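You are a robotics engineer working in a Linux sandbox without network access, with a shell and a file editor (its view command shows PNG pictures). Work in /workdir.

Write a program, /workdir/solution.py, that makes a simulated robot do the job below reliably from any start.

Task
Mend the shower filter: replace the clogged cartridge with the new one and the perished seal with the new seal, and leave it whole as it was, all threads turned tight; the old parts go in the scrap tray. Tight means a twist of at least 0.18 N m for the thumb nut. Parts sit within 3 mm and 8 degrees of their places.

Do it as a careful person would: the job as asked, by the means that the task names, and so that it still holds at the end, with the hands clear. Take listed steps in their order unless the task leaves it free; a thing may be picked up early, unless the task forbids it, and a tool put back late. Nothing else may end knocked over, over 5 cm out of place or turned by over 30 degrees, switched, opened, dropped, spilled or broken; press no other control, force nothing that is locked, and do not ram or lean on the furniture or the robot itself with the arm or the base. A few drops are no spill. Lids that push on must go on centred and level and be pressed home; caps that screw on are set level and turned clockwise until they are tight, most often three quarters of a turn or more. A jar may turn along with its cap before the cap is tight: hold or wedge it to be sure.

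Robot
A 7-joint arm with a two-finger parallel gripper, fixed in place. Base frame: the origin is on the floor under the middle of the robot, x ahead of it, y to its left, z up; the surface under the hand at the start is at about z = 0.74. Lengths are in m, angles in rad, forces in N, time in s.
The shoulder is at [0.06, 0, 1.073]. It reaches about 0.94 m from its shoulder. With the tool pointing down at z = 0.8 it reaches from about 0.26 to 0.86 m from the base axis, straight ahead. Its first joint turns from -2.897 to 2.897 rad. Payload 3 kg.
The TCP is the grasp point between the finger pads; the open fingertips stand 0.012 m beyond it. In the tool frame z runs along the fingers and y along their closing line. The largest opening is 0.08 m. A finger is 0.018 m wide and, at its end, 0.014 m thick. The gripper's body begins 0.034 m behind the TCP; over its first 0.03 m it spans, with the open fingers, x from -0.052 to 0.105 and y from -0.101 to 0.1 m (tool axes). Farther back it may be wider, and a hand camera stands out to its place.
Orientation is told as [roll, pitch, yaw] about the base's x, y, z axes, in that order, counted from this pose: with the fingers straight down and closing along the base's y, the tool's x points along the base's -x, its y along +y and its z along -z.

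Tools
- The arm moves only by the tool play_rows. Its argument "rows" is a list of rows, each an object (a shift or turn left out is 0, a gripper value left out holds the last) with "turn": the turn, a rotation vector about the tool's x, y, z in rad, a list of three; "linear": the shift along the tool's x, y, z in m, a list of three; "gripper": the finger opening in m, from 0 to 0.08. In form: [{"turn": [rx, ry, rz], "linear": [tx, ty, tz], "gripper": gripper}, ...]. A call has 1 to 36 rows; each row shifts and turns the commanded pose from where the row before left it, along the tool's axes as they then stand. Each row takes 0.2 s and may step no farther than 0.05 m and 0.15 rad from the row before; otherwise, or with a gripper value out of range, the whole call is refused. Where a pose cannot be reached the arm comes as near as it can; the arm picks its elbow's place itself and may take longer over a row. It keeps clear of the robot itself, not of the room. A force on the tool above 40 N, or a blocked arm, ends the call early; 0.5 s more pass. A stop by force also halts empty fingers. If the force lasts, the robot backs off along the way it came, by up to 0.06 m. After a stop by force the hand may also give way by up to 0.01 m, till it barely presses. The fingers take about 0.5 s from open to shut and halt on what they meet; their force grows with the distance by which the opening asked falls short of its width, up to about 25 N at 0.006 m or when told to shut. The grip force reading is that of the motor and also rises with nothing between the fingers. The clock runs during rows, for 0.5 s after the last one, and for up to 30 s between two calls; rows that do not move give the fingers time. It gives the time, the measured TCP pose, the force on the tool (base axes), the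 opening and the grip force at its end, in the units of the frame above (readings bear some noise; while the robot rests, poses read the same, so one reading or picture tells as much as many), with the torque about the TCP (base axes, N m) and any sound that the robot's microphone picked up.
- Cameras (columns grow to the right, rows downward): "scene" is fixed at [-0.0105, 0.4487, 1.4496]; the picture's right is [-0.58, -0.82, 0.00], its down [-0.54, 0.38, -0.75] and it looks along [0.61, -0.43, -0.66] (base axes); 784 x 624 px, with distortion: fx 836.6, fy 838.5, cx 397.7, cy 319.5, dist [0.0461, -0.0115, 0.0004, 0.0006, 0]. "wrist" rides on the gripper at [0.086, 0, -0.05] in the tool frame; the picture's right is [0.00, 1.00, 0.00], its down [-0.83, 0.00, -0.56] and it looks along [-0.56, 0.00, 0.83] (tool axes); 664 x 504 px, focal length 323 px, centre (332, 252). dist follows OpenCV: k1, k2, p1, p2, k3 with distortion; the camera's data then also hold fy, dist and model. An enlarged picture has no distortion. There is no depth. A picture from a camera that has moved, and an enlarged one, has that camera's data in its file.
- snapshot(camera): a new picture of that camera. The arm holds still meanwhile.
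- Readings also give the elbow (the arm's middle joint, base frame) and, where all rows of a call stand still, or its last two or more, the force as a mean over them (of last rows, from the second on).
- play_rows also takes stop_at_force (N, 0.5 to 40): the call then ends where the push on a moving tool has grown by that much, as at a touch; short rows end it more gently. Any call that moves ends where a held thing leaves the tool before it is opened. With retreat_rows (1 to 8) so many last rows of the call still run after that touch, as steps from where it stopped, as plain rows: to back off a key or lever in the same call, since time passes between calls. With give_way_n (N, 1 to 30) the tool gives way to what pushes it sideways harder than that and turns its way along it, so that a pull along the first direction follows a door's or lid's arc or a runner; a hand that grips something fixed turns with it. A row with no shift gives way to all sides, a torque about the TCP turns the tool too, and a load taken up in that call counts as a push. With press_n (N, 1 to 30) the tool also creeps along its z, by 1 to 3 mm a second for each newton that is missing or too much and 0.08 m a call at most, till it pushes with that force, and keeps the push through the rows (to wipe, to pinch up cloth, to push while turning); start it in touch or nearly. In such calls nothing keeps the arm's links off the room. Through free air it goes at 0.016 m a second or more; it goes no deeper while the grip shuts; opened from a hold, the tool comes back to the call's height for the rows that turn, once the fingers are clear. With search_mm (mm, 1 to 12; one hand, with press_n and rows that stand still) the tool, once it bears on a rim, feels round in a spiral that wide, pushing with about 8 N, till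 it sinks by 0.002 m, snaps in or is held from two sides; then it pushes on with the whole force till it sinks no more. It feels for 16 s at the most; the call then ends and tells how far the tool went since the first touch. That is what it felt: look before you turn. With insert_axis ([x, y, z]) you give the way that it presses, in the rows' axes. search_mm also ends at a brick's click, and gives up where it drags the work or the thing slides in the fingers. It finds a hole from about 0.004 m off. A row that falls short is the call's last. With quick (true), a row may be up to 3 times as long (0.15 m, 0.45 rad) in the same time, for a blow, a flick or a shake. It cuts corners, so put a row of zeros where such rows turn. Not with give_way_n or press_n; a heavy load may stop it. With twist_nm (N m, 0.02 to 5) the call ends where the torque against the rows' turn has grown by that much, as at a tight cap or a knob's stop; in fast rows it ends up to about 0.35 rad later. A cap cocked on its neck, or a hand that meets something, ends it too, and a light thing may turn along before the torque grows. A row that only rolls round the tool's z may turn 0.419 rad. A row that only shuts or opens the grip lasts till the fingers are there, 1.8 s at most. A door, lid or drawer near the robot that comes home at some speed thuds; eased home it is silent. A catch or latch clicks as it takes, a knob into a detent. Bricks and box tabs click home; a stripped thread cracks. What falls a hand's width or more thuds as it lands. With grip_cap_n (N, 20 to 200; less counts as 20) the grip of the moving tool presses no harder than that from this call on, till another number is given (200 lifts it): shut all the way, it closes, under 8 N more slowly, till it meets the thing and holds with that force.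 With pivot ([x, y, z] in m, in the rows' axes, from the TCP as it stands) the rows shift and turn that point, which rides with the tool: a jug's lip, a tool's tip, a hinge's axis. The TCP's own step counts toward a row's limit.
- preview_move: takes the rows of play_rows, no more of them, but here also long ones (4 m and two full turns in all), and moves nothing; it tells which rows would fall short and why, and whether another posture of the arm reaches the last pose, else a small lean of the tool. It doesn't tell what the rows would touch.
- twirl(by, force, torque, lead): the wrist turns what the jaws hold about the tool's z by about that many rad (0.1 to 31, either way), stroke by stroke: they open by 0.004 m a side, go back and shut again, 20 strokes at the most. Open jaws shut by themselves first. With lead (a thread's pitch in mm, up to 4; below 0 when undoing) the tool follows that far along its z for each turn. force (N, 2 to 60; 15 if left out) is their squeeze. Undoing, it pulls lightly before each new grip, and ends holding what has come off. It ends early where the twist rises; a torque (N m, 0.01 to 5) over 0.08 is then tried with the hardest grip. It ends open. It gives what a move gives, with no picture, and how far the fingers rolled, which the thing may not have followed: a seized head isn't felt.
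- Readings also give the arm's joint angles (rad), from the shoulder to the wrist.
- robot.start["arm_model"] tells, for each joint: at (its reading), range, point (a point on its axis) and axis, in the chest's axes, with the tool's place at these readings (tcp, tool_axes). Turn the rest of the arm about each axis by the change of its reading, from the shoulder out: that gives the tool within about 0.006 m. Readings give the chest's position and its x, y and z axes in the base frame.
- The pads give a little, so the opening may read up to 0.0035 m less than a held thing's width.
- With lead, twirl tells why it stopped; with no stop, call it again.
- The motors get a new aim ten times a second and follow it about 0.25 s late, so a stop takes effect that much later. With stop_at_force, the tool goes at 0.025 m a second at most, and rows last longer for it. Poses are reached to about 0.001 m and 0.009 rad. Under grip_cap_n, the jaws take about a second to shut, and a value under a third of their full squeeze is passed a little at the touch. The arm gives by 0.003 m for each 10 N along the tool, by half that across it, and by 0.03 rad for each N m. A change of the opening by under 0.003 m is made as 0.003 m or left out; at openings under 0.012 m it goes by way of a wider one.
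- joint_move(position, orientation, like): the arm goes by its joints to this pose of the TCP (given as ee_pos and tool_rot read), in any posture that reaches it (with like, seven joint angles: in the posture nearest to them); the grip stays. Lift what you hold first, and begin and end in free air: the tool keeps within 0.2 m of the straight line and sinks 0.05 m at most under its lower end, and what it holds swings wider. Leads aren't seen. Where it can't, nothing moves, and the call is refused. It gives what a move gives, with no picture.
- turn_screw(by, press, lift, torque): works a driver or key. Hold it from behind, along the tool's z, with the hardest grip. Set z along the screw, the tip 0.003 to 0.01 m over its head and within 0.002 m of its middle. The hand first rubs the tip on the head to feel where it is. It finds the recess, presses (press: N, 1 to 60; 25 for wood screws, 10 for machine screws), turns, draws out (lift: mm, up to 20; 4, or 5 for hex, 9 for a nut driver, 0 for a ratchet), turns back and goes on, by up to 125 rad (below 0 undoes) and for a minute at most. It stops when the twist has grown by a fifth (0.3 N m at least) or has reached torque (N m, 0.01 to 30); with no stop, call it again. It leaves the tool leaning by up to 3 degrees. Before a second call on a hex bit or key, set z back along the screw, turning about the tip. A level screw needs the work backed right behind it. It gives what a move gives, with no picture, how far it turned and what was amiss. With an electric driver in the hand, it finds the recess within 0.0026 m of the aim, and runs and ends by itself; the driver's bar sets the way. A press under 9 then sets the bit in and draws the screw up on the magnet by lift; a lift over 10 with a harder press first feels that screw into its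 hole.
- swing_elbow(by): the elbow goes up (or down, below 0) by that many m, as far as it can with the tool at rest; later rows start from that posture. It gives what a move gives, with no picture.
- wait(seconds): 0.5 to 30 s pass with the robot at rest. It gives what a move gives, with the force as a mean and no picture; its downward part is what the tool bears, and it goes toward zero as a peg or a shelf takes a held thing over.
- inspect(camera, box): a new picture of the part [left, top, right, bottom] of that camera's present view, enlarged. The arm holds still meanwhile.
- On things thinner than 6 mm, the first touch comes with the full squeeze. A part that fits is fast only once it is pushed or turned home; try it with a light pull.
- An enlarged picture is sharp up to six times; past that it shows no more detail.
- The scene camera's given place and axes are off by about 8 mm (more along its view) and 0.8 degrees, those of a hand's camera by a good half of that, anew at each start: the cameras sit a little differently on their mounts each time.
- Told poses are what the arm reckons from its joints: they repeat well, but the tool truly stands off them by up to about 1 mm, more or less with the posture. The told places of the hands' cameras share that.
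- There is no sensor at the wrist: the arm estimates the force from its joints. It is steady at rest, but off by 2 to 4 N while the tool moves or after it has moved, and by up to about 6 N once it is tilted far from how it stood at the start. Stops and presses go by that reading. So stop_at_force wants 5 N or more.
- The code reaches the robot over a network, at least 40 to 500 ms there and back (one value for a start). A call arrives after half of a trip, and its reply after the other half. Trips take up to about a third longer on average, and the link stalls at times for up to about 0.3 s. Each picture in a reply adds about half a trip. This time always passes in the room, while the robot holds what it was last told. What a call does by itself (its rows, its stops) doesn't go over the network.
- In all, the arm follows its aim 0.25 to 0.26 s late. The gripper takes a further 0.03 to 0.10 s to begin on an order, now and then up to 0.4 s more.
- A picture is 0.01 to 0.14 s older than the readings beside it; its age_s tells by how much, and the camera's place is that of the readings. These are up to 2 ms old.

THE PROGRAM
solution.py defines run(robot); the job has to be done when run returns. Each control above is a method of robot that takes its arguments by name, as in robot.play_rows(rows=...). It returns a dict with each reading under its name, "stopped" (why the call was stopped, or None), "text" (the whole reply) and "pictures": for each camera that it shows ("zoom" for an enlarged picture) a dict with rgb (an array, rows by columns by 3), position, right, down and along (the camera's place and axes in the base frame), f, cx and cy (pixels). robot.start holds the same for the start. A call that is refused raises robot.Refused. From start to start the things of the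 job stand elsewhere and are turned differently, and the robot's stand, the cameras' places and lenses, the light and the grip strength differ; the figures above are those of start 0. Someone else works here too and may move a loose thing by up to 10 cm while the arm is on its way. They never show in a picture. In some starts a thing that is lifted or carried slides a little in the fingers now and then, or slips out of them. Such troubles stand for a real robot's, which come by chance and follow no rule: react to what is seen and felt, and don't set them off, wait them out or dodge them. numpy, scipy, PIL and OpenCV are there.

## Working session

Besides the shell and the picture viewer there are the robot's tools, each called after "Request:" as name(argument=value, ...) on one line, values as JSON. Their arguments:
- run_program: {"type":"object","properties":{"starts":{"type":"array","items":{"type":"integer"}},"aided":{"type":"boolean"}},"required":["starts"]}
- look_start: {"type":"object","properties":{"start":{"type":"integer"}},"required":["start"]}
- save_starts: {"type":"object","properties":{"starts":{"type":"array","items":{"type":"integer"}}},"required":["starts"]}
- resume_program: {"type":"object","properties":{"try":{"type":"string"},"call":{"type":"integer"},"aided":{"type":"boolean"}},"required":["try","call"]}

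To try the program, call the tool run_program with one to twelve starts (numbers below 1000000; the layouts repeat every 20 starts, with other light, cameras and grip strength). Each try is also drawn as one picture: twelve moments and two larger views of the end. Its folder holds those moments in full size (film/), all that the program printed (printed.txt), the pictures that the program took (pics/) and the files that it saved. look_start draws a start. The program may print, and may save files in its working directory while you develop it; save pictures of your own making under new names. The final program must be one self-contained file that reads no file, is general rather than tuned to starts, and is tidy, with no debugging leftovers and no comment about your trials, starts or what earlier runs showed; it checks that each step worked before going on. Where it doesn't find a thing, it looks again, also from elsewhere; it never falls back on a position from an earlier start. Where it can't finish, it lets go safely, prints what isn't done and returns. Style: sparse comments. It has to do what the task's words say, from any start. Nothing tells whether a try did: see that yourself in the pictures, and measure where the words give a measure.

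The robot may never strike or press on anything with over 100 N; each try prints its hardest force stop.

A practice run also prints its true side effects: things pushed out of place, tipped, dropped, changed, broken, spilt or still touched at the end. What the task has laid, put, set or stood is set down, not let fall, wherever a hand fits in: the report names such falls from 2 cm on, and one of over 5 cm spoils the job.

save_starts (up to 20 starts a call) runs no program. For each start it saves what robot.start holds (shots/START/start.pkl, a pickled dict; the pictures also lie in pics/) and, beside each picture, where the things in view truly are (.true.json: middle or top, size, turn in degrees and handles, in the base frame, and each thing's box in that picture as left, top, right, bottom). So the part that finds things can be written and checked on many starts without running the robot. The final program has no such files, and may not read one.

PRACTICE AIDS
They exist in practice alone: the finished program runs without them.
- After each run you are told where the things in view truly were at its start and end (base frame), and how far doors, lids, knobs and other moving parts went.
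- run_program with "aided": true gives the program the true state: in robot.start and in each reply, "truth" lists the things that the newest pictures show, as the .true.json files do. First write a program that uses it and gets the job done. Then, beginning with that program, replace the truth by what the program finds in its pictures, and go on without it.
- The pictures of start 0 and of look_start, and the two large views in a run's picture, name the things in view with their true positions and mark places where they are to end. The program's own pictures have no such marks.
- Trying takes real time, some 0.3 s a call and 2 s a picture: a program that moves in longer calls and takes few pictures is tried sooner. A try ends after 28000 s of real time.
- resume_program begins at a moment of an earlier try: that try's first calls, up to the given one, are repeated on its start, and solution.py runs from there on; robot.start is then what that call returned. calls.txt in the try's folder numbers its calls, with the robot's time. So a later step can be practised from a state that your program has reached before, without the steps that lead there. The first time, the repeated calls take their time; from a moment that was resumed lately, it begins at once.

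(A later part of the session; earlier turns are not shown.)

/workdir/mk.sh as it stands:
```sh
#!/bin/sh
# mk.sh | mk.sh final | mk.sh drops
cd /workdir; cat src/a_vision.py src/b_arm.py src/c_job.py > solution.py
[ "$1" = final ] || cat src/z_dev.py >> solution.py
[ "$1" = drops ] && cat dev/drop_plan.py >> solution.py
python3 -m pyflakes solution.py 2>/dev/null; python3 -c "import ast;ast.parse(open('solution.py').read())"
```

```bash
cd /workdir && ls && cp solution.py /tmp/sol_before.py && ./mk.sh final && cmp solution.py /tmp/sol_before.py && echo same && wc -l solution.py && awk 'length>120' solution.py | wc -l && cat src/c_job.py
```

```text
dev
mk.sh
pics
runs
shots
solution.py
src
start0
same
1669 solution.py
0


@dataclass(eq=False)
class Part:
    name: str
    shape: Shape
    seat: float  # its underside above the table, when it is in the filter
    hold: float  # the TCP above its underside
    soft: bool = False
    pose: Pose = None

    @property
    def gape(self):
        return min(2 * self.shape.radius + 0.014, 0.08)


LOOKOUTS = (((0.42, 0.10), 0.0), ((0.45, 0.22), 0.6), ((0.47, -0.10), -0.5))
FURTHER_LOOKOUTS = (((0.62, 0.25), 2.9), ((0.65, -0.1), 2.4), ((0.4, 0.4), 1.2), ((0.4, -0.35), -1.2))
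HOVER = 0.045
STROKE_FROM, STROKE = -1.4, 4.2
LEAD = PITCH * STROKE / (2 * np.pi)
THREAD = 7 * MM
BEARING_DOWN = 6 * MM  # presses the filter on the table, so that it does not turn with the nut
TIGHT, FIRM = 0.19, 0.27
SURE = 0.45
LOOSE = np.array([0.01] * 3 + [0.3] * 3)


def exceeds(twists, level):
    """Twist readings are noisy, so their excess over a level has to add up before it counts."""
    sums = np.cumsum(np.r_[0, np.subtract(twists, level)])
    return np.max(sums - np.minimum.accumulate(sums)) >= 0.45


class Job:
    def __init__(self, robot):
        self.robot, self.arm, self.bench = robot, Arm(robot), Bench()
        self.eyes = Eyes(robot, self.arm)
        self.nut = Part('thumb nut', NUT, 0.140, 0.0135)
        self.cover = Part('cover', COVER, 0.045, 0.080)
        self.old_seal = Part('perished seal', seal(GREY), 0.131, 0.0135)
        self.new_seal = Part('new seal', seal(RED), 0.131, 0.0135, soft=True)
        self.old_cartridge = Part('clogged cartridge', cartridge(BROWN), 0.089, 0.0355)
        self.new_cartridge = Part('new cartridge', cartridge(WHITE), 0.089, 0.0355)
        self.stack = [self.old_cartridge, self.cover, self.old_seal, self.nut]
        self.parts = self.stack + [self.new_cartridge, self.new_seal]
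        self.held = self.in_hand = None

    # What stands where

    def on_rod(self, part, rise=0.0):
        return Pose(at(self.bench.plate.xy, self.bench.level + part.seat + part.shape.height / 2 + rise), UP)

    def resting(self, part, xy, axis=UP):
        return Pose(at(xy, self.bench.ground(xy) + part.shape.half_height(axis)), axis)

    def set_plate(self, plate):
        self.bench.plate = plate
        for part in self.stack:
            part.pose = Pose(at(plate.xy, (part.pose or self.on_rod(part)).centre[2]), UP)

    def others(self, part):
        return [p for p in self.parts if p.pose is not None and p is not part and p is not self.held]

    def askew(self):
        """The poses in which the cover can hang on the rod by its rim."""
        middle = at(self.bench.plate.xy, self.bench.level + 0.145)
        sides = map(heading, np.arange(16) * np.pi / 8)
        return [Pose(middle + 0.023 * side, unit(2 * side + 3 * UP)) for side in sides]

    def room(self, without=None):
        things = [(p.shape, p.pose) for p in self.others(without)]
        if self.cover.pose is None and without is not self.cover:
            things += [(COVER, pose) for pose in self.askew()]
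        return Room(self.bench, things)

    def held_pose(self):
        arm = self.arm
        return Pose(arm.position + arm.rot @ self.in_hand.centre, arm.rot @ self.in_hand.axis)

    def slant(self):
        """The angle between the held part and the fingers."""
        return self.held.shape.tilt(-self.in_hand.axis)

    def moving_points(self, opening):
        held = [shape_points(self.held.shape, self.in_hand)] if self.held else []
        return np.vstack([hand_points(opening)] + held)

    # Looking

    def look(self):
        view = self.eyes.look()
        if self.held:
            view.hide(shape_points(self.held.shape, self.held_pose()))
        return view

    def look_at(self, part, centre, margin=0.02):
        """A close view of a part, with the parts in front of it masked out."""
        view = self.eyes.look(centre, part.shape.size + margin)
        for other in self.others(part) if part not in self.stack + [self.held] else []:
            if np.linalg.norm(other.pose.centre - view.origin) < np.linalg.norm(centre - view.origin):
                view.hide(shape_points(other.shape, other.pose))
        return view

    def survey(self):
        """Finds everything, and calibrates the hand's camera on the filter."""
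        arm, bench = self.arm, self.bench
        arm.move(at(arm.aim, bench.level + 0.36), speed=0.15, opening=0.08)
        for shift in ((0, 0), (0.05, 0.08), (-0.03, -0.12), (0.1, 0)):
            views = []
            for xy, yaw in LOOKOUTS:
                arm.move(at(np.add(xy, shift), bench.level + 0.36), tool(yaw), speed=0.2, opening=0.08)
                views.append(self.look())
            plate = find_filter(views, bench.level)
            if plate is not None and self.measure_filter(plate, views) and self.find_trays(views):
                break
        else:
            raise Trouble('the filter and the trays were not found')
        bench.survey(views)
        for part in (self.new_cartridge, self.new_seal):
            part.pose = next((self.resting(part, guess.centre) for guess in self.candidates(part, views[2])), None)

    def measure_filter(self, plate, views):
        arm, bench, close = self.arm, self.bench, []
        for yaw, height in ((2.9, 0.26), (1.4, 0.195), (0.0, 0.26), (STROKE_FROM, 0.195)):
            arm.move(at(plate.xy, bench.level + height), tool(azimuth(plate.xy) + yaw), speed=0.2)
            close.append(self.look())
        views += close
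        _, plate, level = calibrate(views, plate, bench.level, 0.0005)
        whole = Pose(at(plate.xy, level + WHOLE_MIDDLE), UP)
        if min(fit_shape(WHOLE, whole, [view], np.zeros(6), reach=0.002).score for view in close) < 0.4:
            return False
        touch = self.old_seal.seat + TIP  # the fingertips on the cover tell the table's height
        expected = at(plate.xy, level + touch)
        arm.move(at(plate.xy, level + 0.195), opening=self.nut.gape)
        if arm.feel(expected + 0.01 * UP) or not arm.feel(expected - 0.014 * UP, speed=0.006):
            arm.move(at(plate.xy, level + 0.26))
            return False
        level = arm.position[2] - touch
        arm.move(at(plate.xy, level + 0.195))
        self.eyes.mount, plate, bench.level = calibrate(views, plate, level, 0.0002)
        self.set_plate(plate)
        return True

    def find_trays(self, views):
        bench = self.bench
        bench.tray, green = find_rectangle(views, TRAY_SIZE, bench.level + 0.008, [GREEN], bench.plate.xy, 0.45)
        bench.scrap, metal = find_rectangle(views, SCRAP_SIZE, bench.level + SCRAP_RIM, [METAL], bench.plate.xy, 0.45)
        return min(green, metal) > 0.35

    def check_plate(self):
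        """Measures anew where the filter stands; tells how far it has moved."""
        bench, old = self.bench, self.bench.plate
        for attempt in range(3):
            view = self.look()
            plate, share = fit_plate(old, bench.level, view)
            if share < 0.55:
                rough = find_rectangle([view], PLATE_SIZE, bench.level + PLATE_TOP, [DARK], old.xy, 0.12)[0]
                plate, share = max((plate, share), fit_plate(rough, bench.level, view, 0.012), key=lambda f: f[1])
            if share > SURE:
                self.set_plate(plate)
                return apart(plate.xy, old.xy)
            self.travel(at(old.xy, bench.level + 0.28), tool(azimuth(old.xy) + 1.3 * attempt))
        raise Trouble('the filter is not to be seen')

    def check_scrap(self):
        """Tells how far the scrap tray has moved. A move is measured from higher up, where all of it shows."""
        bench, old, views = self.bench, self.bench.scrap, [self.look()]

        def find(reach):
            return find_rectangle(views, SCRAP_SIZE, bench.level + SCRAP_RIM, [METAL], old.xy, reach)

        if find(0.003)[1] < max(find(0.12)[1] - 0.05, 0.25):
            self.arm.move(self.arm.aim + 0.12 * UP)
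            views.append(self.look())
            scrap, score = find(0.14)
            bench.scrap = scrap if score > 0.3 else old
        return apart(bench.scrap.xy, old.xy)

    def axes_at_rest(self, part):
        ends = 1 if part.shape.reversible else 2
        step = np.pi / (16 if part is self.cover else 8)
        return [UP, -UP][:ends] + [heading(a) for a in np.arange(0, ends * np.pi, step)]

    def candidates(self, part, view):
        """Where a loose part may lie by one view, the likeliest place first."""
        shape, bench, room, found = part.shape, self.bench, self.room(part), []
        for other in self.others(part):
            view.hide(shape_points(other.shape, other.pose))
        for spot in blobs(view, shape.colour, bench.level + shape.height / 2):
            if not (0.2 < np.hypot(*spot[:2]) < 0.95 and bench.near_top(spot, 0.03 + shape.height)):
                continue
            for axis in self.axes_at_rest(part):
                guess = slide_shape(shape, self.resting(part, spot, axis), view, 0.02 + shape.size)
                if max(bench.plate.inset(guess.centre), bench.scrap.inset(guess.centre)) < -0.01:
                    guess.score *= min(1, ground_share(shape, guess, view) / 0.6)
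                if guess.score > 0.15 and room.gap(guess.centre[None] + 0.01 * UP) >= 0:
                    found.append(guess)
        found.sort(key=lambda g: -g.score - 0.15 * abs(g.axis[2]))
        return [g for i, g in enumerate(found) if all(apart(g.centre, f.centre) > shape.size for f in found[:i])]

    def refine(self, part, guess, views):
        """Fits a part that rests as guessed."""
        rough = slide_shape(part.shape, guess, views[-1], 0.015)
        slack = np.array([0.005, 0.005, 0.0003, 0, 0, 0.2 * (abs(guess.axis[2]) < 0.9)])
        if 0.15 < abs(guess.axis[2]) < 0.99:
            slack = LOOSE / 2
        pose = max((fit_shape(part.shape, start, views, slack) for start in (guess, rough)), key=lambda p: p.score)
        return pose if rough.score > 0.15 else Pose(guess.centre, guess.axis)

    def recognise(self, part, spot, views):
        """The pose of a part that lies near a place, or None."""
        shape, room = part.shape, self.room(part)

        def merit(pose):
            afloat = pose.centre[2] - self.resting(part, pose.centre, pose.axis).centre[2] > 0.025
            if afloat or room.gap(pose.centre[None] + 0.01 * UP) < 0:
                return 0.0
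            return pose.score + np.mean([slide_shape(shape, pose, view, 0).score for view in views])

        guesses = [slide_shape(shape, self.resting(part, spot, axis), view, 0.025 + 1.4 * shape.size)
                   for axis in self.axes_at_rest(part) for view in views]
        guesses = sorted(guesses, key=lambda g: -g.score - 0.15 * abs(g.axis[2]))[:8]
        best = max((self.refine(part, self.resting(part, g.centre, g.axis), views) for g in guesses), key=merit)
        for guess in guesses[:4] if best.score < 0.7 and guesses[3].score > 0.15 else []:
            leaning = fit_shape(shape, guess, views, LOOSE, reach=0.008)
            if merit(leaning) > merit(best) + 0.2:
                best = leaning
        if part is self.nut:
            facing = max(views, key=lambda v: abs(unit(v.origin - best.centre) @ best.axis))
            towards = best.axis * np.sign((facing.origin - best.centre) @ best.axis)
            best.axis = -towards if hole_contrast(shape, best, facing) > 0.3 else towards
        return best if best.score > SURE and merit(best) > 2 * SURE else None

    def examine(self, part, spot):
        """Looks at a place from two sides; the part's pose there, or None."""
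        views = []
        for position, rot in self.viewpoints(spot, 2):
            with suppress(Blocked):
                self.travel(position, rot, 0.08)
                views.append(self.look_at(part, spot, 0.045))
        return self.recognise(part, spot, views) if views else None

    def look_on_rod(self, part):
        """Looks whether a part is on the rod, hangs on it, or lies beside it on the cover; sets its pose."""
        shape, seat = part.shape, self.on_rod(part)
        self.stack = [p for p in self.stack if p is not part]
        part.pose, rot = None, tool(azimuth(seat.centre))
        height = max(self.bench.level + ROD_TOP + HOVER, self.room().lowest(hand_points(0.08), seat.centre, rot) + 0.02)
        self.travel(at(seat.centre, height), rot, 0.08)
        self.check_plate()
        view = self.eyes.look(seat.centre, shape.size + 0.02)
        guesses = [self.on_rod(part, rise) for rise in np.arange(0, ROD_TOP - part.seat + THREAD / 2, THREAD)]
        for sideways, tilt in ((0.001, 0.02), (0.004, 0.2)):
            slack = np.array([sideways, sideways, 0.005, tilt, tilt, 0])
            pose = max((fit_shape(shape, guess, [view], slack) for guess in guesses), key=lambda p: p.score)
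            if pose.score > SURE and apart(pose.centre, seat.centre) < 0.008:
                part.pose = self.on_rod(part, pose.centre[2] - seat.centre[2])
                self.stack.append(part)
                return
        if part is self.cover:
            fits = [fit_shape(shape, guess, [view], LOOSE, reach=0.008) for guess in self.askew()]
            pose = max(fits, key=lambda p: p.score)
            part.pose = pose if pose.score > SURE else None
        elif self.cover in self.stack and shape.colour != BLUE:
            pose = self.refine(part, slide_shape(shape, seat, view, 0.035), [view])
            part.pose = pose if pose.score > SURE and apart(pose.centre, seat.centre) < COVER.radius else None

    def overviews(self, near):
        """Views of a place, then of the whole table."""
        lookouts = self.viewpoints(at(near, self.bench.level), 2, height=0.22)
        lookouts += [(at(xy, self.bench.level + 0.36), tool(yaw)) for xy, yaw in LOOKOUTS + FURTHER_LOOKOUTS]
        for position, rot in lookouts:
            with suppress(Blocked):
                self.travel(position, rot, 0.08)
            yield self.look()
        yield self.eyes.scene()

    def search(self, part, near):
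        """Finds a part that is not where it was."""
        part.pose, tried = None, []
        if apart(near, self.bench.plate.xy) < 0.04:
            self.look_on_rod(part)
            if part.pose is not None:
                return
        for view in self.overviews(near):
            for guess in self.candidates(part, view)[:2]:
                if sum(apart(guess.centre, spot) < 0.02 for spot in tried) < 2:
                    tried.append(guess.centre)
                    part.pose = self.examine(part, guess.centre)
                    if part.pose is not None:
                        return
        raise Trouble(f'the {part.name} was not found')

    def check_grasp(self):
        """Measures how the held part sits in the fingers."""
        arm, part, known = self.arm, self.held, self.held_pose()
        view = self.look_at(part, known.centre, 0.012)
        sideways = 0 if part is self.old_seal else 0.003
< truncated lines 312-454 >
...   asked += 0.1 * MM * np.clip(squeeze - 6, -4, 3)
        return False

    def take_hold(self, part):
        arm = self.arm
        centre = (part.pose.centre - arm.position) @ arm.rot
        self.held, self.in_hand, arm.loaded = part, Pose(centre * [1, 0, 1], part.pose.axis @ arm.rot), True

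    def let_go(self):
        part, part.pose = self.held, self.held_pose()
        self.arm.grip(part.gape)
        self.held = None

    def lift_off_rod(self, part):
        arm, start = self.arm, self.arm.aim
        self.take_hold(part)
        self.stack.remove(part)
        if arm.feel(start + (ROD_TOP - part.seat + 0.012) * UP, force=25, speed=0.025) or arm.weight() > 8:
            arm.move(start, speed=0.01)
            self.let_go()
            raise Trouble(f'the {part.name} is stuck')

    def try_to_pick(self, part, upright):
        arm = self.arm
        position, rot, opening, hover = self.plan_grasp(part, upright)
        self.travel(position + hover * UP, rot, opening)
        for height in (hover, 0):
            expected = part.pose
            if part in self.stack:
                if height and self.check_plate() > 4 * MM:
                    return False
            else:
                found = self.refine(part, expected, [self.look_at(part, expected.centre)])
                if found.score < (SURE if height else 0.3):
                    self.search(part, expected.centre)
                    return False
                part.pose = found
                if apart(found.centre, expected.centre) > (6 * MM if height else 3 * MM):
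                    return False
            if height:
                position = position + at(part.pose.centre - expected.centre, 0)
                arm.move(position + hover * UP, rot)
                if arm.feel(position, rot, speed=0.025):
                    arm.move(arm.aim + 1.5 * MM * UP, speed=0.02)
                    if arm.position[2] > position[2] + 4.5 * MM:
                        arm.missed.append((position, rot))
                        return False
        if not self.close_on(part):
            return False
        if part in self.stack:
            self.lift_off_rod(part)
        else:
            self.take_hold(part)
            arm.move(arm.aim + 0.02 * UP, speed=0.03)
        return True

    def set_down(self, xy, rot):
        """Lowers the held part until it touches, and lets go unless it has met something on the way."""
        arm = self.arm
        self.check_grasp()
        position = self.release_point(xy, rot)
        arm.move(position + 0.008 * UP, rot, speed=0.025, touch=8)
        if not arm.feel(position - 0.008 * UP, rot, force=5, speed=0.008):
            arm.feel(position - 0.02 * UP, rot, force=5, speed=0.008)
        if arm.position[2] > position[2] + 0.007 + 0.004 * arm.setbacks(position, rot):
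            arm.missed.append((position, rot))
            arm.move(arm.aim + 0.02 * UP, speed=0.03)
            raise Blocked(f'something is in the way of the {self.held.name}')
        self.let_go()

    def park(self, part):
        """Sets the held part on a free piece of the table, standing if that can be done."""
        spots = self.bench.free_spots(self.room(), self.arm.aim)
        xy, rot = self.plan_release(spots, stance(part.shape, self.in_hand)[0])
        self.travel(self.release_point(xy, rot) + 0.025 * UP, rot)
        self.set_down(xy, rot)
        stands = part.shape.tilt(part.pose.axis) < 0.8
        self.arm.move(self.arm.aim + HOVER * UP)
        part.pose = self.refine(part, self.resting(part, xy), [self.look_at(part, part.pose.centre)])
        if not stands or part.pose.score < SURE:
            self.search(part, xy)

    def scrap_spots(self, part):
        """Places in the scrap tray. The seal goes to one side, to leave the middle to the cartridge."""
        spots = self.bench.scrap.world(box((-0.05, 0.05), (-0.03, 0.03), (0, 0), 0.0101)[:, :2])
        near = [xy for xy in spots if reachable(at(xy, self.bench.level + 0.13), tool(azimuth(xy)))]
        away, weight = (0.045, 0.6) if part is self.old_seal else (0.0, 0.1)
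        return [(xy, weight * abs(apart(xy, np.mean(near, axis=0)) - away)) for xy in near]

    def discard(self, part):
        """Sets the held part in the scrap tray."""
        xy, rot = self.plan_release(self.scrap_spots(part), 0.0)
        self.travel(self.release_point(xy, rot) + 0.04 * UP, rot)
        if self.check_scrap() < 0.008:
            self.set_down(xy, rot)

    def in_scrap(self, part):
        return part not in self.stack and self.bench.scrap.inset(part.pose.centre) > part.shape.radius / 2

    def scrap(self, part):
        """Once an old part is off the filter, the mending can go on without it."""
        try:
            self.bring(part, self.discard, self.in_scrap, upright=False)
        except Trouble as trouble:
            if self.held or part in self.stack:
                raise
            print(f'Not done: the {part.name} may not be in the scrap tray ({trouble}).')

    def lower_onto_rod(self, part, yaw, depth):
        """Lowers the held part over the rod; tells whether it came to less than `depth` above its seat."""
        arm, bench = self.arm, self.bench
        above = ROD_TOP - part.seat + 0.008

        def place(rise, shift=0.0):
            rot = tool(azimuth(bench.plate.xy) + yaw, (0, stance(part.shape, self.in_hand)[0]))
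            position = self.on_rod(part, rise).centre - rot @ self.in_hand.centre + shift
            return at(position, max(position[2], bench.level + ROD_TOP - PALM + 1 * MM)), rot

        def home():
            return self.held_pose().centre[2] < self.on_rod(part, depth).centre[2]

        self.travel(*place(above + 0.008))
        for shift in [0.0, 0.0] + [2 * MM * heading(a) for a in np.arange(4) * np.pi / 2]:
            if self.check_plate() > 4 * MM:
                self.travel(*place(above + 0.008))
                self.check_plate()
            self.check_grasp()
            if self.slant() > 0.15:
                break
            arm.move(*place(above, shift), speed=0.03)
            free_weight = arm.weight()
            if not arm.feel(*place(max(above - 0.016, 0), shift), force=5, speed=0.008):
                if not arm.feel(*place(min(0.005, above - 0.016), shift), speed=0.025):
                    arm.feel(*place(-0.003, shift), force=5, speed=0.008)
            if part.soft:
                arm.wring(above, 22)
            elif part is self.nut or not home():
                arm.spin(-1.2, rate=0.08, press_n=5)
            if home() or arm.held_down(free_weight):
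                return True
            arm.move(at(arm.aim, place(above + 0.008)[0][2]), speed=0.025)
            arm.move(*place(above + 0.008))
        self.park(part)
        return False

    def mount(self, part):
        """Puts the held part on the rod."""
        if self.lower_onto_rod(part, 0.3, self.leeway(part) + 1.5 * MM):
            self.let_go()
            self.search(part, self.bench.plate.xy)

    def leeway(self, part):
        """How far above its seat a part may be let go."""
        return ROD_TOP - part.seat - 5 * MM if part.soft else 2.5 * MM

    def rise(self, part):
        return part.pose.centre[2] - self.on_rod(part).centre[2]

    def mounted(self, part):
        return part in self.stack and self.rise(part) < self.leeway(part)

    def grip_on_rod(self, part, yaw, rise):
        arm = self.arm
        for _ in range(6):
            rot = tool(azimuth(self.bench.plate.xy) + yaw)
            place = self.on_rod(part, rise + part.hold - part.shape.height / 2).centre
            if np.linalg.norm(arm.position - place) < 6 * MM:
                arm.spin(azimuth(place) + yaw - arm.yaw)
            else:
                self.travel(place + 0.04 * UP, rot, part.gape)
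            if self.check_plate() < 4 * MM and not arm.feel(at(self.bench.plate.xy, place[2]), rot, force=8):
                if self.close_on(part):
                    return
            arm.move(arm.aim + 0.04 * UP)
        raise Trouble(f'the {part.name} could not be gripped')

    def fit_seal(self):
        """The seal is a tight fit on the rod, so it is pressed home with a firm grip."""
        arm, seal = self.arm, self.new_seal
        self.bring(seal, self.mount, self.mounted)
        for _ in range(4):
            rise = max(self.rise(seal), 0)
            self.grip_on_rod(seal, 0.3, rise + 1 * MM)
            arm.wring(rise + 0.012, 26)
            arm.grip(seal.gape)
            self.search(seal, self.bench.plate.xy)
            if seal not in self.stack:
                break
            if self.rise(seal) < 2 * MM:
                return
        raise Trouble('the new seal does not go home')

    def bring(self, part, deliver, arrived, upright=True):
        """Takes a part and delivers it, standing it up first if need be, and finding it again if it slips."""
        for _ in range(30):
            try:
                if self.held is part and upright and self.slant() > 0.15:
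                    self.park(part)
                elif self.held is part:
                    deliver(part)
                elif part.pose is None:
                    self.search(part, self.bench.tray.xy)
                elif arrived(part):
                    return
                elif self.try_to_pick(part, upright):
                    self.check_grasp()
            except Dropped:
                self.recover(part)
            except Blocked:
                continue
        raise Trouble(f'the {part.name} could not be put in its place')

    def recover(self, part):
        spot, self.held = self.held_pose().centre, None
        self.arm.grip(0.08)
        self.arm.move(at(self.arm.aim, max(self.arm.aim[2], self.bench.level + 0.12)))
        self.search(part, spot)

    # The thumb nut

    def unscrew(self):
        """Ends in short strokes, since turning on past the thread's end can drag the filter along."""
        arm, nut, rise = self.arm, self.nut, 0.0
        for angle in [STROKE] * int(THREAD / LEAD + 1) + np.linspace(0.4, STROKE, 12).tolist():
            self.grip_on_rod(nut, STROKE_FROM, rise)
            if rise == 0:
                arm.shift(BEARING_DOWN)
            arm.spin(angle, LEAD * angle / STROKE + BEARING_DOWN * (rise == 0), rate=0.3)
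            rise = min(rise + LEAD * angle / STROKE, THREAD)
            nut.pose = self.on_rod(nut, rise)
            if rise == THREAD:
                self.take_hold(nut)
                if not arm.move(arm.aim + 0.014 * UP, speed=0.01, touch=5):
                    self.stack.remove(nut)
                    return
                self.held = None
            arm.grip(nut.gape)
        raise Trouble('the thumb nut does not come off')

    def take_off_nut(self):
        try:
            self.unscrew()
        except Dropped:
            self.recover(self.nut)
        self.bring(self.nut, self.park, self.parked, upright=False)

    def parked(self, part):
        return part not in self.stack and apart(part.pose.centre, self.bench.plate.xy) > 0.04

    def start_thread(self, nut):
        if self.lower_onto_rod(nut, STROKE_FROM + STROKE, THREAD + 3 * MM):
            self.let_go()
            self.stack.append(nut)

    @contextmanager
    def bearing_on_nut(self, rise):
        self.grip_on_rod(self.nut, STROKE_FROM + STROKE, rise)
        self.arm.shift(BEARING_DOWN)
        yield
        self.arm.shift(-BEARING_DOWN)
        self.arm.grip(self.nut.gape)

    def twist_after(self, step, depth, readings):
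        """Turns the nut on. The twist counts from the median of all readings, mostly of the nut running free."""
        self.arm.spin(-step, -depth)
        readings.append(self.arm.twist())
        return readings[-1] - np.median(readings)

    def tightening_stroke(self, rise, readings):
        """Turns the nut in steps, short ones once it resists. Tells whether it has come to its seat."""
        twists, turned = [], 0.0
        with self.bearing_on_nut(rise):
            while turned < STROKE - 0.1 and not exceeds(twists, TIGHT):
                step = 0.08 if max(twists[-3:], default=0) > 0.17 else 0.35
                twists.append(self.twist_after(step, LEAD * step / STROKE, readings))
                turned += step
        return exceeds(twists, TIGHT)

    def firm_up(self, readings):
        """Turns the seated nut on with a fresh grip, for a margin. Tells whether it is tight."""
        twists = []
        with self.bearing_on_nut(0.0):
            while len(twists) < 8 and not exceeds(twists, FIRM):
                twists.append(self.twist_after(0.08, 0.3 * MM, readings))
        if exceeds(twists, TIGHT):
            print(f'The thumb nut took a twist of about {np.mean(twists[-3:]):.2f} N m.')
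        return exceeds(twists, TIGHT)

    def tighten(self):
        readings = []
        rises = (max(THREAD - stroke * LEAD, 0) for stroke in range(16))
        if not any(self.tightening_stroke(rise, readings) and self.firm_up(readings) for rise in rises):
            raise Trouble('the thumb nut does not get tight')
        self.look_on_rod(self.nut)
        if not self.mounted(self.nut):
            raise Trouble('the thumb nut binds before it is home')

    def put_on_nut(self):
        self.bring(self.nut, self.start_thread, lambda nut: nut in self.stack)
        self.tighten()

    # The job

    def steps(self):
        return [
            ('finding the parts', self.survey),
            ('taking off the thumb nut', self.take_off_nut),
            ('scrapping the perished seal', lambda: self.scrap(self.old_seal)),
            ('taking off the cover', lambda: self.bring(self.cover, self.park, self.parked, False)),
            ('scrapping the clogged cartridge', lambda: self.scrap(self.old_cartridge)),
            ('fitting the new cartridge', lambda: self.bring(self.new_cartridge, self.mount, self.mounted)),
            ('putting back the cover', lambda: self.bring(self.cover, self.mount, self.mounted)),
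            ('fitting the new seal', self.fit_seal),
            ('screwing the thumb nut tight', self.put_on_nut),
        ]

    def withdraw(self):
        """Sets down what the hand still holds and lifts it clear."""
        arm = self.arm
        try:
            if self.held:
                self.park(self.held)
        except (Trouble, Dropped, self.robot.Refused):
            arm.loaded = False
            arm.feel(at(arm.aim, self.bench.level + TIP))
        arm.grip(min(arm.opening + 0.014, 0.08))
        arm.move(at(arm.aim, max(arm.aim[2], self.bench.level + 0.25)))


def run(robot):
    job = Job(robot)
    steps = job.steps()
    try:
        while steps:
            steps[0][1]()
            steps.pop(0)
    except (Trouble, robot.Refused) as trouble:
        print(f'Stopped: {trouble}. Not done: {", ".join(name for name, _ in steps)}.')
    try:
        job.withdraw()
    except (Trouble, robot.Refused) as trouble:
        print(f'The hand is not clear: {trouble}.')
```

Request:
run_program(starts=[50,51,52,53,54,55,56,57,58,59,60,61])

```text
start 50: the program ran to its end; ended at 605 s after 442 calls; force stops 0; side effects: none; picture: runs/048_start50/film.png
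truly, at the start (base frame, m): filter head middle [0.529, 0.038, 0.817], turned -73.0 degrees; carbon block middle [0.529, 0.038, 0.811], turned -73.0 degrees; new cartridge middle [0.568, -0.149, 0.762], turned -81.0 degrees; filter cover middle [0.529, 0.038, 0.828], turned -73.0 degrees; new seal middle [0.579, -0.218, 0.748], turned -81.0 degrees; thumb nut middle [0.529, 0.038, 0.89], turned -73.0 degrees; clogged cartridge middle [0.529, 0.038, 0.847], turned -73.0 degrees; perished seal middle [0.529, 0.038, 0.875], turned -73.0 degrees; scrap top [0.556, 0.23, 0.744], turned -85.0 degrees; filter tray middle [0.572, -0.179, 0.745], turned -81.0 degrees
truly, at the end (base frame, m): filter head middle [0.529, 0.047, 0.817], turned -68.0 degrees; carbon block middle [0.528, 0.048, 0.811], turned -68.0 degrees; new cartridge middle [0.529, 0.048, 0.847], turned -44.0 degrees; filter cover middle [0.529, 0.048, 0.828], turned -62.0 degrees; new seal middle [0.529, 0.047, 0.875], turned -106.0 degrees; thumb nut middle [0.529, 0.047, 0.89], turned -96.0 degrees; clogged cartridge middle [0.557, 0.224, 0.762], turned -53.0 degrees; perished seal middle [0.553, 0.273, 0.748], turned 25.0 degrees; scrap top [0.556, 0.23, 0.744], turned -85.0 degrees; scrap tray middle [0.556, 0.23, 0.754], turned -85.0 degrees; filter tray middle [0.572, -0.179, 0.745], turned -81.0 degrees; filter leaflet middle [0.9, 0.118, 0.873], turned -97.0 degrees
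The thumb nut took a twist of about 0.56 N m.

start 51: the program ran to its end; ended at 716 s after 515 calls; force stops 0; side effects: none; picture: runs/048_start51/film.png
truly, at the start (base frame, m): filter head middle [0.667, 0.019, 0.817], turned -116.0 degrees; carbon block middle [0.667, 0.019, 0.811], turned -116.0 degrees; new cartridge middle [0.595, -0.189, 0.762], turned -86.0 degrees; filter cover middle [0.667, 0.019, 0.828], turned -116.0 degrees; new seal middle [0.6, -0.259, 0.748], turned -86.0 degrees; thumb nut middle [0.667, 0.019, 0.89], turned -116.0 degrees; clogged cartridge middle [0.667, 0.019, 0.847], turned -116.0 degrees; perished seal middle [0.667, 0.019, 0.875], turned -116.0 degrees; scrap top [0.594, 0.231, 0.744], turned -81.0 degrees; filter tray middle [0.597, -0.219, 0.745], turned -86.0 degrees
truly, at the end (base frame, m): filter head middle [0.666, 0.016, 0.817], turned -115.0 degrees; carbon block middle [0.666, 0.015, 0.811], turned -117.0 degrees; new cartridge middle [0.666, 0.015, 0.847], turned -57.0 degrees; filter cover middle [0.666, 0.016, 0.828], turned -103.0 degrees; new seal middle [0.667, 0.016, 0.875], turned -100.0 degrees; thumb nut middle [0.666, 0.016, 0.89], turned 92.0 degrees; clogged cartridge middle [0.586, 0.223, 0.762], turned -98.0 degrees; perished seal middle [0.589, 0.269, 0.748], turned -21.0 degrees; scrap top [0.594, 0.231, 0.744], turned -81.0 degrees; filter leaflet middle [0.905, -0.035, 0.873], turned -84.0 degrees; scrap tray middle [0.594, 0.231, 0.754], turned -81.0 degrees; filter tray middle [0.597, -0.219, 0.745], turned -86.0 degrees
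The thumb nut took a twist of about 0.55 N m.

start 52: the program ran to its end; ended at 565 s after 425 calls; force stops 0; side effects: none; picture: runs/048_start52/film.png
truly, at the start (base frame, m): filter head middle [0.577, 0.176, 0.817], turned -91.0 degrees; carbon block middle [0.577, 0.176, 0.811], turned -91.0 degrees; new cartridge middle [0.607, -0.045, 0.762], turned -83.0 degrees; filter cover middle [0.577, 0.176, 0.828], turned -91.0 degrees; new seal middle [0.615, -0.115, 0.748], turned -83.0 degrees; thumb nut middle [0.577, 0.176, 0.89], turned -91.0 degrees; clogged cartridge middle [0.577, 0.176, 0.847], turned -91.0 degrees; perished seal middle [0.577, 0.176, 0.875], turned -91.0 degrees; scrap top [0.635, 0.421, 0.744], turned -112.0 degrees; filter tray middle [0.61, -0.075, 0.745], turned -83.0 degrees
truly, at the end (base frame, m): filter head middle [0.571, 0.176, 0.817], turned -86.0 degrees; carbon block middle [0.571, 0.175, 0.811], turned -86.0 degrees; new cartridge middle [0.571, 0.175, 0.847], turned -45.0 degrees; filter cover middle [0.571, 0.175, 0.828], turned -69.0 degrees; new seal middle [0.572, 0.176, 0.875], turned -45.0 degrees; thumb nut middle [0.571, 0.176, 0.89], turned 112.0 degrees; clogged cartridge middle [0.632, 0.411, 0.762], turned -94.0 degrees; perished seal middle [0.651, 0.458, 0.748], turned -47.0 degrees; scrap top [0.635, 0.421, 0.744], turned -112.0 degrees; scrap tray middle [0.635, 0.421, 0.754], turned -112.0 degrees; filter tray middle [0.61, -0.075, 0.745], turned -83.0 degrees; filter leaflet middle [0.913, 0.088, 0.873], turned -101.0 degrees
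The thumb nut took a twist of about 0.42 N m.

start 53: the program ran to its end; ended at 815 s after 454 calls; force stops 0; side effects: none; picture: runs/048_start53/film.png
truly, at the start (base frame, m): filter head middle [0.676, 0.124, 0.817], turned -72.0 degrees; carbon block middle [0.676, 0.124, 0.811], turned -72.0 degrees; new cartridge middle [0.634, -0.106, 0.762], turned -78.0 degrees; filter cover middle [0.676, 0.124, 0.828], turned -72.0 degrees; new seal middle [0.648, -0.174, 0.748], turned -78.0 degrees; thumb nut middle [0.676, 0.124, 0.89], turned -72.0 degrees; clogged cartridge middle [0.676, 0.124, 0.847], turned -72.0 degrees; perished seal middle [0.676, 0.124, 0.875], turned -72.0 degrees; scrap top [0.61, 0.32, 0.744], turned -94.0 degrees; filter tray middle [0.64, -0.135, 0.745], turned -78.0 degrees
truly, at the end (base frame, m): filter head middle [0.675, 0.123, 0.817], turned -73.0 degrees; carbon block middle [0.676, 0.122, 0.811], turned -73.0 degrees; new cartridge middle [0.675, 0.122, 0.847], turned -40.0 degrees; filter cover middle [0.675, 0.122, 0.828], turned -68.0 degrees; new seal middle [0.676, 0.123, 0.875], turned -139.0 degrees; thumb nut middle [0.675, 0.123, 0.89], turned -80.0 degrees; clogged cartridge middle [0.613, 0.331, 0.762], turned -54.0 degrees; perished seal middle [0.607, 0.281, 0.748], turned 9.0 degrees; scrap top [0.611, 0.32, 0.744], turned -94.0 degrees; filter leaflet middle [0.942, 0.135, 0.873], turned -71.0 degrees; scrap tray middle [0.611, 0.32, 0.754], turned -94.0 degrees; filter tray middle [0.64, -0.135, 0.745], turned -78.0 degrees
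The thumb nut took a twist of about 0.45 N m.

start 54: the program ran to its end; ended at 569 s after 426 calls; force stops 0; side effects: none; picture: runs/048_start54/film.png
truly, at the start (base frame, m): filter head middle [0.602, 0.039, 0.817], turned -89.0 degrees; carbon block middle [0.602, 0.039, 0.811], turned -89.0 degrees; new cartridge middle [0.679, -0.16, 0.762], turned -100.0 degrees; filter cover middle [0.602, 0.039, 0.828], turned -89.0 degrees; new seal middle [0.667, -0.229, 0.748], turned -100.0 degrees; thumb nut middle [0.602, 0.039, 0.89], turned -89.0 degrees; clogged cartridge middle [0.602, 0.039, 0.847], turned -89.0 degrees; perished seal middle [0.602, 0.039, 0.875], turned -89.0 degrees; scrap top [0.662, 0.294, 0.744], turned -110.0 degrees; scrap tray middle [0.662, 0.294, 0.754], turned -110.0 degrees
truly, at the end (base frame, m): filter head middle [0.601, 0.036, 0.817], turned -88.0 degrees; carbon block middle [0.601, 0.035, 0.811], turned -89.0 degrees; new cartridge middle [0.601, 0.035, 0.847], turned -66.0 degrees; filter cover middle [0.601, 0.035, 0.828], turned -74.0 degrees; new seal middle [0.602, 0.035, 0.875], turned -84.0 degrees; thumb nut middle [0.601, 0.036, 0.89], turned -128.0 degrees; clogged cartridge middle [0.667, 0.302, 0.762], turned -68.0 degrees; perished seal middle [0.648, 0.256, 0.748], turned -24.0 degrees; scrap top [0.662, 0.294, 0.744], turned -110.0 degrees; filter tray middle [0.674, -0.19, 0.745], turned -100.0 degrees; scrap tray middle [0.662, 0.294, 0.754], turned -110.0 degrees; filter leaflet middle [0.956, 0.148, 0.873], turned -87.0 degrees
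The thumb nut took a twist of about 0.59 N m.

start 55: the program ran to its end; ended at 641 s after 430 calls; force stops 0; side effects: none; picture: runs/048_start55/film.png
truly, at the start (base frame, m): filter head middle [0.534, 0.041, 0.817], turned -126.0 degrees; carbon block middle [0.534, 0.041, 0.811], turned -126.0 degrees; new cartridge middle [0.613, -0.144, 0.762], turned -84.0 degrees; filter cover middle [0.534, 0.041, 0.828], turned -126.0 degrees; new seal middle [0.62, -0.214, 0.748], turned -84.0 degrees; thumb nut middle [0.534, 0.041, 0.89], turned -126.0 degrees; clogged cartridge middle [0.534, 0.041, 0.847], turned -126.0 degrees; perished seal middle [0.534, 0.041, 0.875], turned -126.0 degrees; scrap top [0.622, 0.293, 0.744], turned -70.0 degrees; filter tray middle [0.616, -0.174, 0.745], turned -84.0 degrees
truly, at the end (base frame, m): filter head middle [0.529, 0.045, 0.817], turned -121.0 degrees; carbon block middle [0.529, 0.045, 0.811], turned -122.0 degrees; new cartridge middle [0.529, 0.045, 0.847], turned -49.0 degrees; filter cover middle [0.529, 0.045, 0.828], turned -107.0 degrees; new seal middle [0.53, 0.045, 0.875], turned -95.0 degrees; thumb nut middle [0.529, 0.045, 0.89], turned -156.0 degrees; clogged cartridge middle [0.625, 0.289, 0.762], turned -102.0 degrees; perished seal middle [0.607, 0.334, 0.748], turned -28.0 degrees; scrap top [0.622, 0.293, 0.744], turned -70.0 degrees; filter tray middle [0.616, -0.174, 0.745], turned -84.0 degrees; scrap tray middle [0.622, 0.293, 0.754], turned -70.0 degrees
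The thumb nut took a twist of about 0.53 N m.

start 56: the program ran to its end; ended at 610 s after 427 calls; force stops 0; side effects: none; picture: runs/048_start56/film.png
truly, at the start (base frame, m): filter head middle [0.741, 0.023, 0.817], turned -100.0 degrees; carbon block middle [0.741, 0.023, 0.811], turned -100.0 degrees; new cartridge middle [0.66, -0.15, 0.762], turned -78.0 degrees; filter cover middle [0.741, 0.023, 0.828], turned -100.0 degrees; new seal middle [0.674, -0.219, 0.748], turned -78.0 degrees; thumb nut middle [0.741, 0.023, 0.89], turned -100.0 degrees; clogged cartridge middle [0.741, 0.023, 0.847], turned -100.0 degrees; perished seal middle [0.741, 0.023, 0.875], turned -100.0 degrees; scrap top [0.696, 0.243, 0.744], turned -105.0 degrees; filter tray middle [0.666, -0.18, 0.745], turned -78.0 degrees
truly, at the end (base frame, m): filter head middle [0.726, 0.021, 0.817], turned -109.0 degrees; carbon block middle [0.725, 0.021, 0.811], turned -110.0 degrees; new cartridge middle [0.726, 0.02, 0.847], turned -48.0 degrees; filter cover middle [0.726, 0.021, 0.828], turned -97.0 degrees; new seal middle [0.727, 0.021, 0.875], turned -131.0 degrees; thumb nut middle [0.726, 0.021, 0.89], turned -119.0 degrees; clogged cartridge middle [0.694, 0.237, 0.762], turned -91.0 degrees; perished seal middle [0.707, 0.284, 0.748], turned -44.0 degrees; scrap top [0.696, 0.244, 0.744], turned -105.0 degrees; filter tray middle [0.666, -0.18, 0.745], turned -78.0 degrees; scrap tray middle [0.696, 0.244, 0.754], turned -105.0 degrees; filter leaflet middle [1.03, 0.073, 0.873], turned -87.0 degrees
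The thumb nut took a twist of about 0.49 N m.

start 57: the program ran to its end; ended at 711 s after 429 calls; force stops 0; side effects: none; picture: runs/048_start57/film.png
truly, at the start (base frame, m): filter head middle [0.595, 0.06, 0.817], turned -133.0 degrees; carbon block middle [0.595, 0.06, 0.811], turned -133.0 degrees; new cartridge middle [0.624, -0.155, 0.762], turned -77.0 degrees; filter cover middle [0.595, 0.06, 0.828], turned -133.0 degrees; new seal middle [0.64, -0.223, 0.748], turned -77.0 degrees; thumb nut middle [0.595, 0.06, 0.89], turned -133.0 degrees; clogged cartridge middle [0.595, 0.06, 0.847], turned -133.0 degrees; perished seal middle [0.595, 0.06, 0.875], turned -133.0 degrees; scrap top [0.638, 0.266, 0.744], turned -98.0 degrees; filter tray middle [0.631, -0.184, 0.745], turned -77.0 degrees
truly, at the end (base frame, m): filter head middle [0.59, 0.057, 0.817], turned -126.0 degrees; carbon block middle [0.59, 0.057, 0.811], turned -126.0 degrees; new cartridge middle [0.59, 0.057, 0.847], turned -40.0 degrees; filter cover middle [0.59, 0.057, 0.828], turned -113.0 degrees; new seal middle [0.591, 0.057, 0.875], turned -80.0 degrees; thumb nut middle [0.59, 0.057, 0.89], turned 78.0 degrees; clogged cartridge middle [0.629, 0.261, 0.762], turned -109.0 degrees; perished seal middle [0.645, 0.306, 0.748], turned -59.0 degrees; scrap top [0.638, 0.267, 0.744], turned -98.0 degrees; scrap tray middle [0.638, 0.267, 0.754], turned -98.0 degrees; filter tray middle [0.631, -0.184, 0.745], turned -77.0 degrees; filter leaflet middle [0.946, 0.072, 0.873], turned -80.0 degrees
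The thumb nut took a twist of about 0.55 N m.

start 58: the program ran to its end; ended at 713 s after 451 calls; force stops 0; side effects: none; picture: runs/048_start58/film.png
truly, at the start (base frame, m): filter head middle [0.436, 0.081, 0.817], turned -156.0 degrees; carbon block middle [0.436, 0.081, 0.811], turned -156.0 degrees; new cartridge middle [0.518, -0.085, 0.762], turned -79.0 degrees; filter cover middle [0.436, 0.081, 0.828], turned -156.0 degrees; new seal middle [0.532, -0.153, 0.748], turned -79.0 degrees; thumb nut middle [0.436, 0.081, 0.89], turned -156.0 degrees; clogged cartridge middle [0.436, 0.081, 0.847], turned -156.0 degrees; perished seal middle [0.436, 0.081, 0.875], turned -156.0 degrees; scrap top [0.527, 0.313, 0.744], turned -94.0 degrees; scrap tray middle [0.527, 0.313, 0.754], turned -94.0 degrees
truly, at the end (base frame, m): filter head middle [0.438, 0.085, 0.817], turned -161.0 degrees; carbon block middle [0.438, 0.085, 0.811], turned -161.0 degrees; new cartridge middle [0.439, 0.086, 0.847], turned -47.0 degrees; filter cover middle [0.438, 0.085, 0.828], turned -143.0 degrees; new seal middle [0.439, 0.085, 0.875], turned -93.0 degrees; thumb nut middle [0.438, 0.085, 0.89], turned -171.0 degrees; clogged cartridge middle [0.531, 0.32, 0.762], turned -134.0 degrees; perished seal middle [0.527, 0.273, 0.748], turned -93.0 degrees; scrap top [0.528, 0.313, 0.744], turned -94.0 degrees; filter tray middle [0.524, -0.114, 0.745], turned -79.0 degrees; scrap tray middle [0.528, 0.313, 0.754], turned -94.0 degrees; filter leaflet middle [0.802, 0.077, 0.873], turned -101.0 degrees
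The thumb nut took a twist of about 0.34 N m.

start 59: the program ran to its end; ended at 696 s after 431 calls; force stops 0; side effects: none; picture: runs/048_start59/film.png
truly, at the start (base frame, m): filter head middle [0.606, 0.025, 0.817], turned -110.0 degrees; carbon block middle [0.606, 0.025, 0.811], turned -110.0 degrees; new cartridge middle [0.688, -0.14, 0.762], turned -95.0 degrees; filter cover middle [0.606, 0.025, 0.828], turned -110.0 degrees; new seal middle [0.682, -0.21, 0.748], turned -95.0 degrees; thumb nut middle [0.606, 0.025, 0.89], turned -110.0 degrees; clogged cartridge middle [0.606, 0.025, 0.847], turned -110.0 degrees; perished seal middle [0.606, 0.025, 0.875], turned -110.0 degrees; scrap top [0.662, 0.292, 0.744], turned -60.0 degrees; filter tray middle [0.686, -0.17, 0.745], turned -95.0 degrees
truly, at the end (base frame, m): filter head middle [0.613, 0.032, 0.817], turned -106.0 degrees; carbon block middle [0.613, 0.033, 0.811], turned -106.0 degrees; new cartridge middle [0.613, 0.033, 0.847], turned -78.0 degrees; filter cover middle [0.613, 0.033, 0.828], turned -103.0 degrees; new seal middle [0.613, 0.032, 0.875], turned -95.0 degrees; thumb nut middle [0.613, 0.032, 0.89], turned 85.0 degrees; clogged cartridge middle [0.655, 0.302, 0.762], turned -81.0 degrees; perished seal middle [0.681, 0.258, 0.748], turned -157.0 degrees; scrap top [0.662, 0.292, 0.744], turned -60.0 degrees; filter tray middle [0.686, -0.17, 0.745], turned -95.0 degrees; scrap tray middle [0.662, 0.292, 0.754], turned -60.0 degrees; filter leaflet middle [0.952, 0.141, 0.873], turned -91.0 degrees
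The thumb nut took a twist of about 0.46 N m.

start 60: the program ran to its end; ended at 649 s after 431 calls; force stops 0; side effects: none; picture: runs/048_start60/film.png
truly, at the start (base frame, m): filter head middle [0.559, 0.132, 0.817], turned -124.0 degrees; carbon block middle [0.559, 0.132, 0.811], turned -124.0 degrees; new cartridge middle [0.594, -0.095, 0.762], turned -93.0 degrees; filter cover middle [0.559, 0.132, 0.828], turned -124.0 degrees; new seal middle [0.59, -0.165, 0.748], turned -93.0 degrees; thumb nut middle [0.559, 0.132, 0.89], turned -124.0 degrees; clogged cartridge middle [0.559, 0.132, 0.847], turned -124.0 degrees; perished seal middle [0.559, 0.132, 0.875], turned -124.0 degrees; scrap top [0.594, 0.348, 0.744], turned -83.0 degrees; filter tray middle [0.592, -0.125, 0.745], turned -93.0 degrees
truly, at the end (base frame, m): filter head middle [0.56, 0.133, 0.817], turned -126.0 degrees; carbon block middle [0.56, 0.133, 0.811], turned -125.0 degrees; new cartridge middle [0.56, 0.133, 0.847], turned -55.0 degrees; filter cover middle [0.56, 0.133, 0.828], turned -109.0 degrees; new seal middle [0.56, 0.133, 0.875], turned -74.0 degrees; thumb nut middle [0.56, 0.133, 0.89], turned -152.0 degrees; clogged cartridge middle [0.607, 0.338, 0.762], turned -107.0 degrees; perished seal middle [0.59, 0.387, 0.748], turned -35.0 degrees; scrap top [0.594, 0.348, 0.744], turned -83.0 degrees; scrap tray middle [0.594, 0.348, 0.754], turned -83.0 degrees; filter leaflet middle [0.862, 0.026, 0.873], turned -73.0 degrees; filter tray middle [0.592, -0.125, 0.745], turned -93.0 degrees
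The thumb nut took a twist of about 0.43 N m.

start 61: the program ran to its end; ended at 689 s after 435 calls; force stops 0; side effects: none; picture: runs/048_start61/film.png
truly, at the start (base frame, m): filter head middle [0.601, 0.217, 0.817], turned -53.0 degrees; carbon block middle [0.601, 0.217, 0.811], turned -53.0 degrees; new cartridge middle [0.662, 0.007, 0.762], turned -82.0 degrees; filter cover middle [0.601, 0.217, 0.828], turned -53.0 degrees; new seal middle [0.672, -0.063, 0.748], turned -82.0 degrees; thumb nut middle [0.601, 0.217, 0.89], turned -53.0 degrees; clogged cartridge middle [0.601, 0.217, 0.847], turned -53.0 degrees; perished seal middle [0.601, 0.217, 0.875], turned -53.0 degrees; scrap top [0.677, 0.471, 0.744], turned -70.0 degrees; filter tray middle [0.666, -0.023, 0.745], turned -82.0 degrees; scrap tray middle [0.677, 0.471, 0.754], turned -70.0 degrees
truly, at the end (base frame, m): filter head middle [0.607, 0.22, 0.817], turned -50.0 degrees; carbon block middle [0.607, 0.22, 0.811], turned -50.0 degrees; new cartridge middle [0.607, 0.22, 0.847], turned -47.0 degrees; filter cover middle [0.607, 0.219, 0.828], turned -58.0 degrees; new seal middle [0.608, 0.22, 0.875], turned -38.0 degrees; thumb nut middle [0.607, 0.22, 0.89], turned -65.0 degrees; clogged cartridge middle [0.68, 0.463, 0.762], turned -34.0 degrees; perished seal middle [0.662, 0.509, 0.748], turned 38.0 degrees; scrap top [0.677, 0.471, 0.744], turned -70.0 degrees; filter tray middle [0.666, -0.023, 0.745], turned -82.0 degrees; scrap tray middle [0.677, 0.471, 0.754], turned -70.0 degrees; filter leaflet middle [0.967, 0.227, 0.873], turned -110.0 degrees
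The thumb nut took a twist of about 0.43 N m.
```

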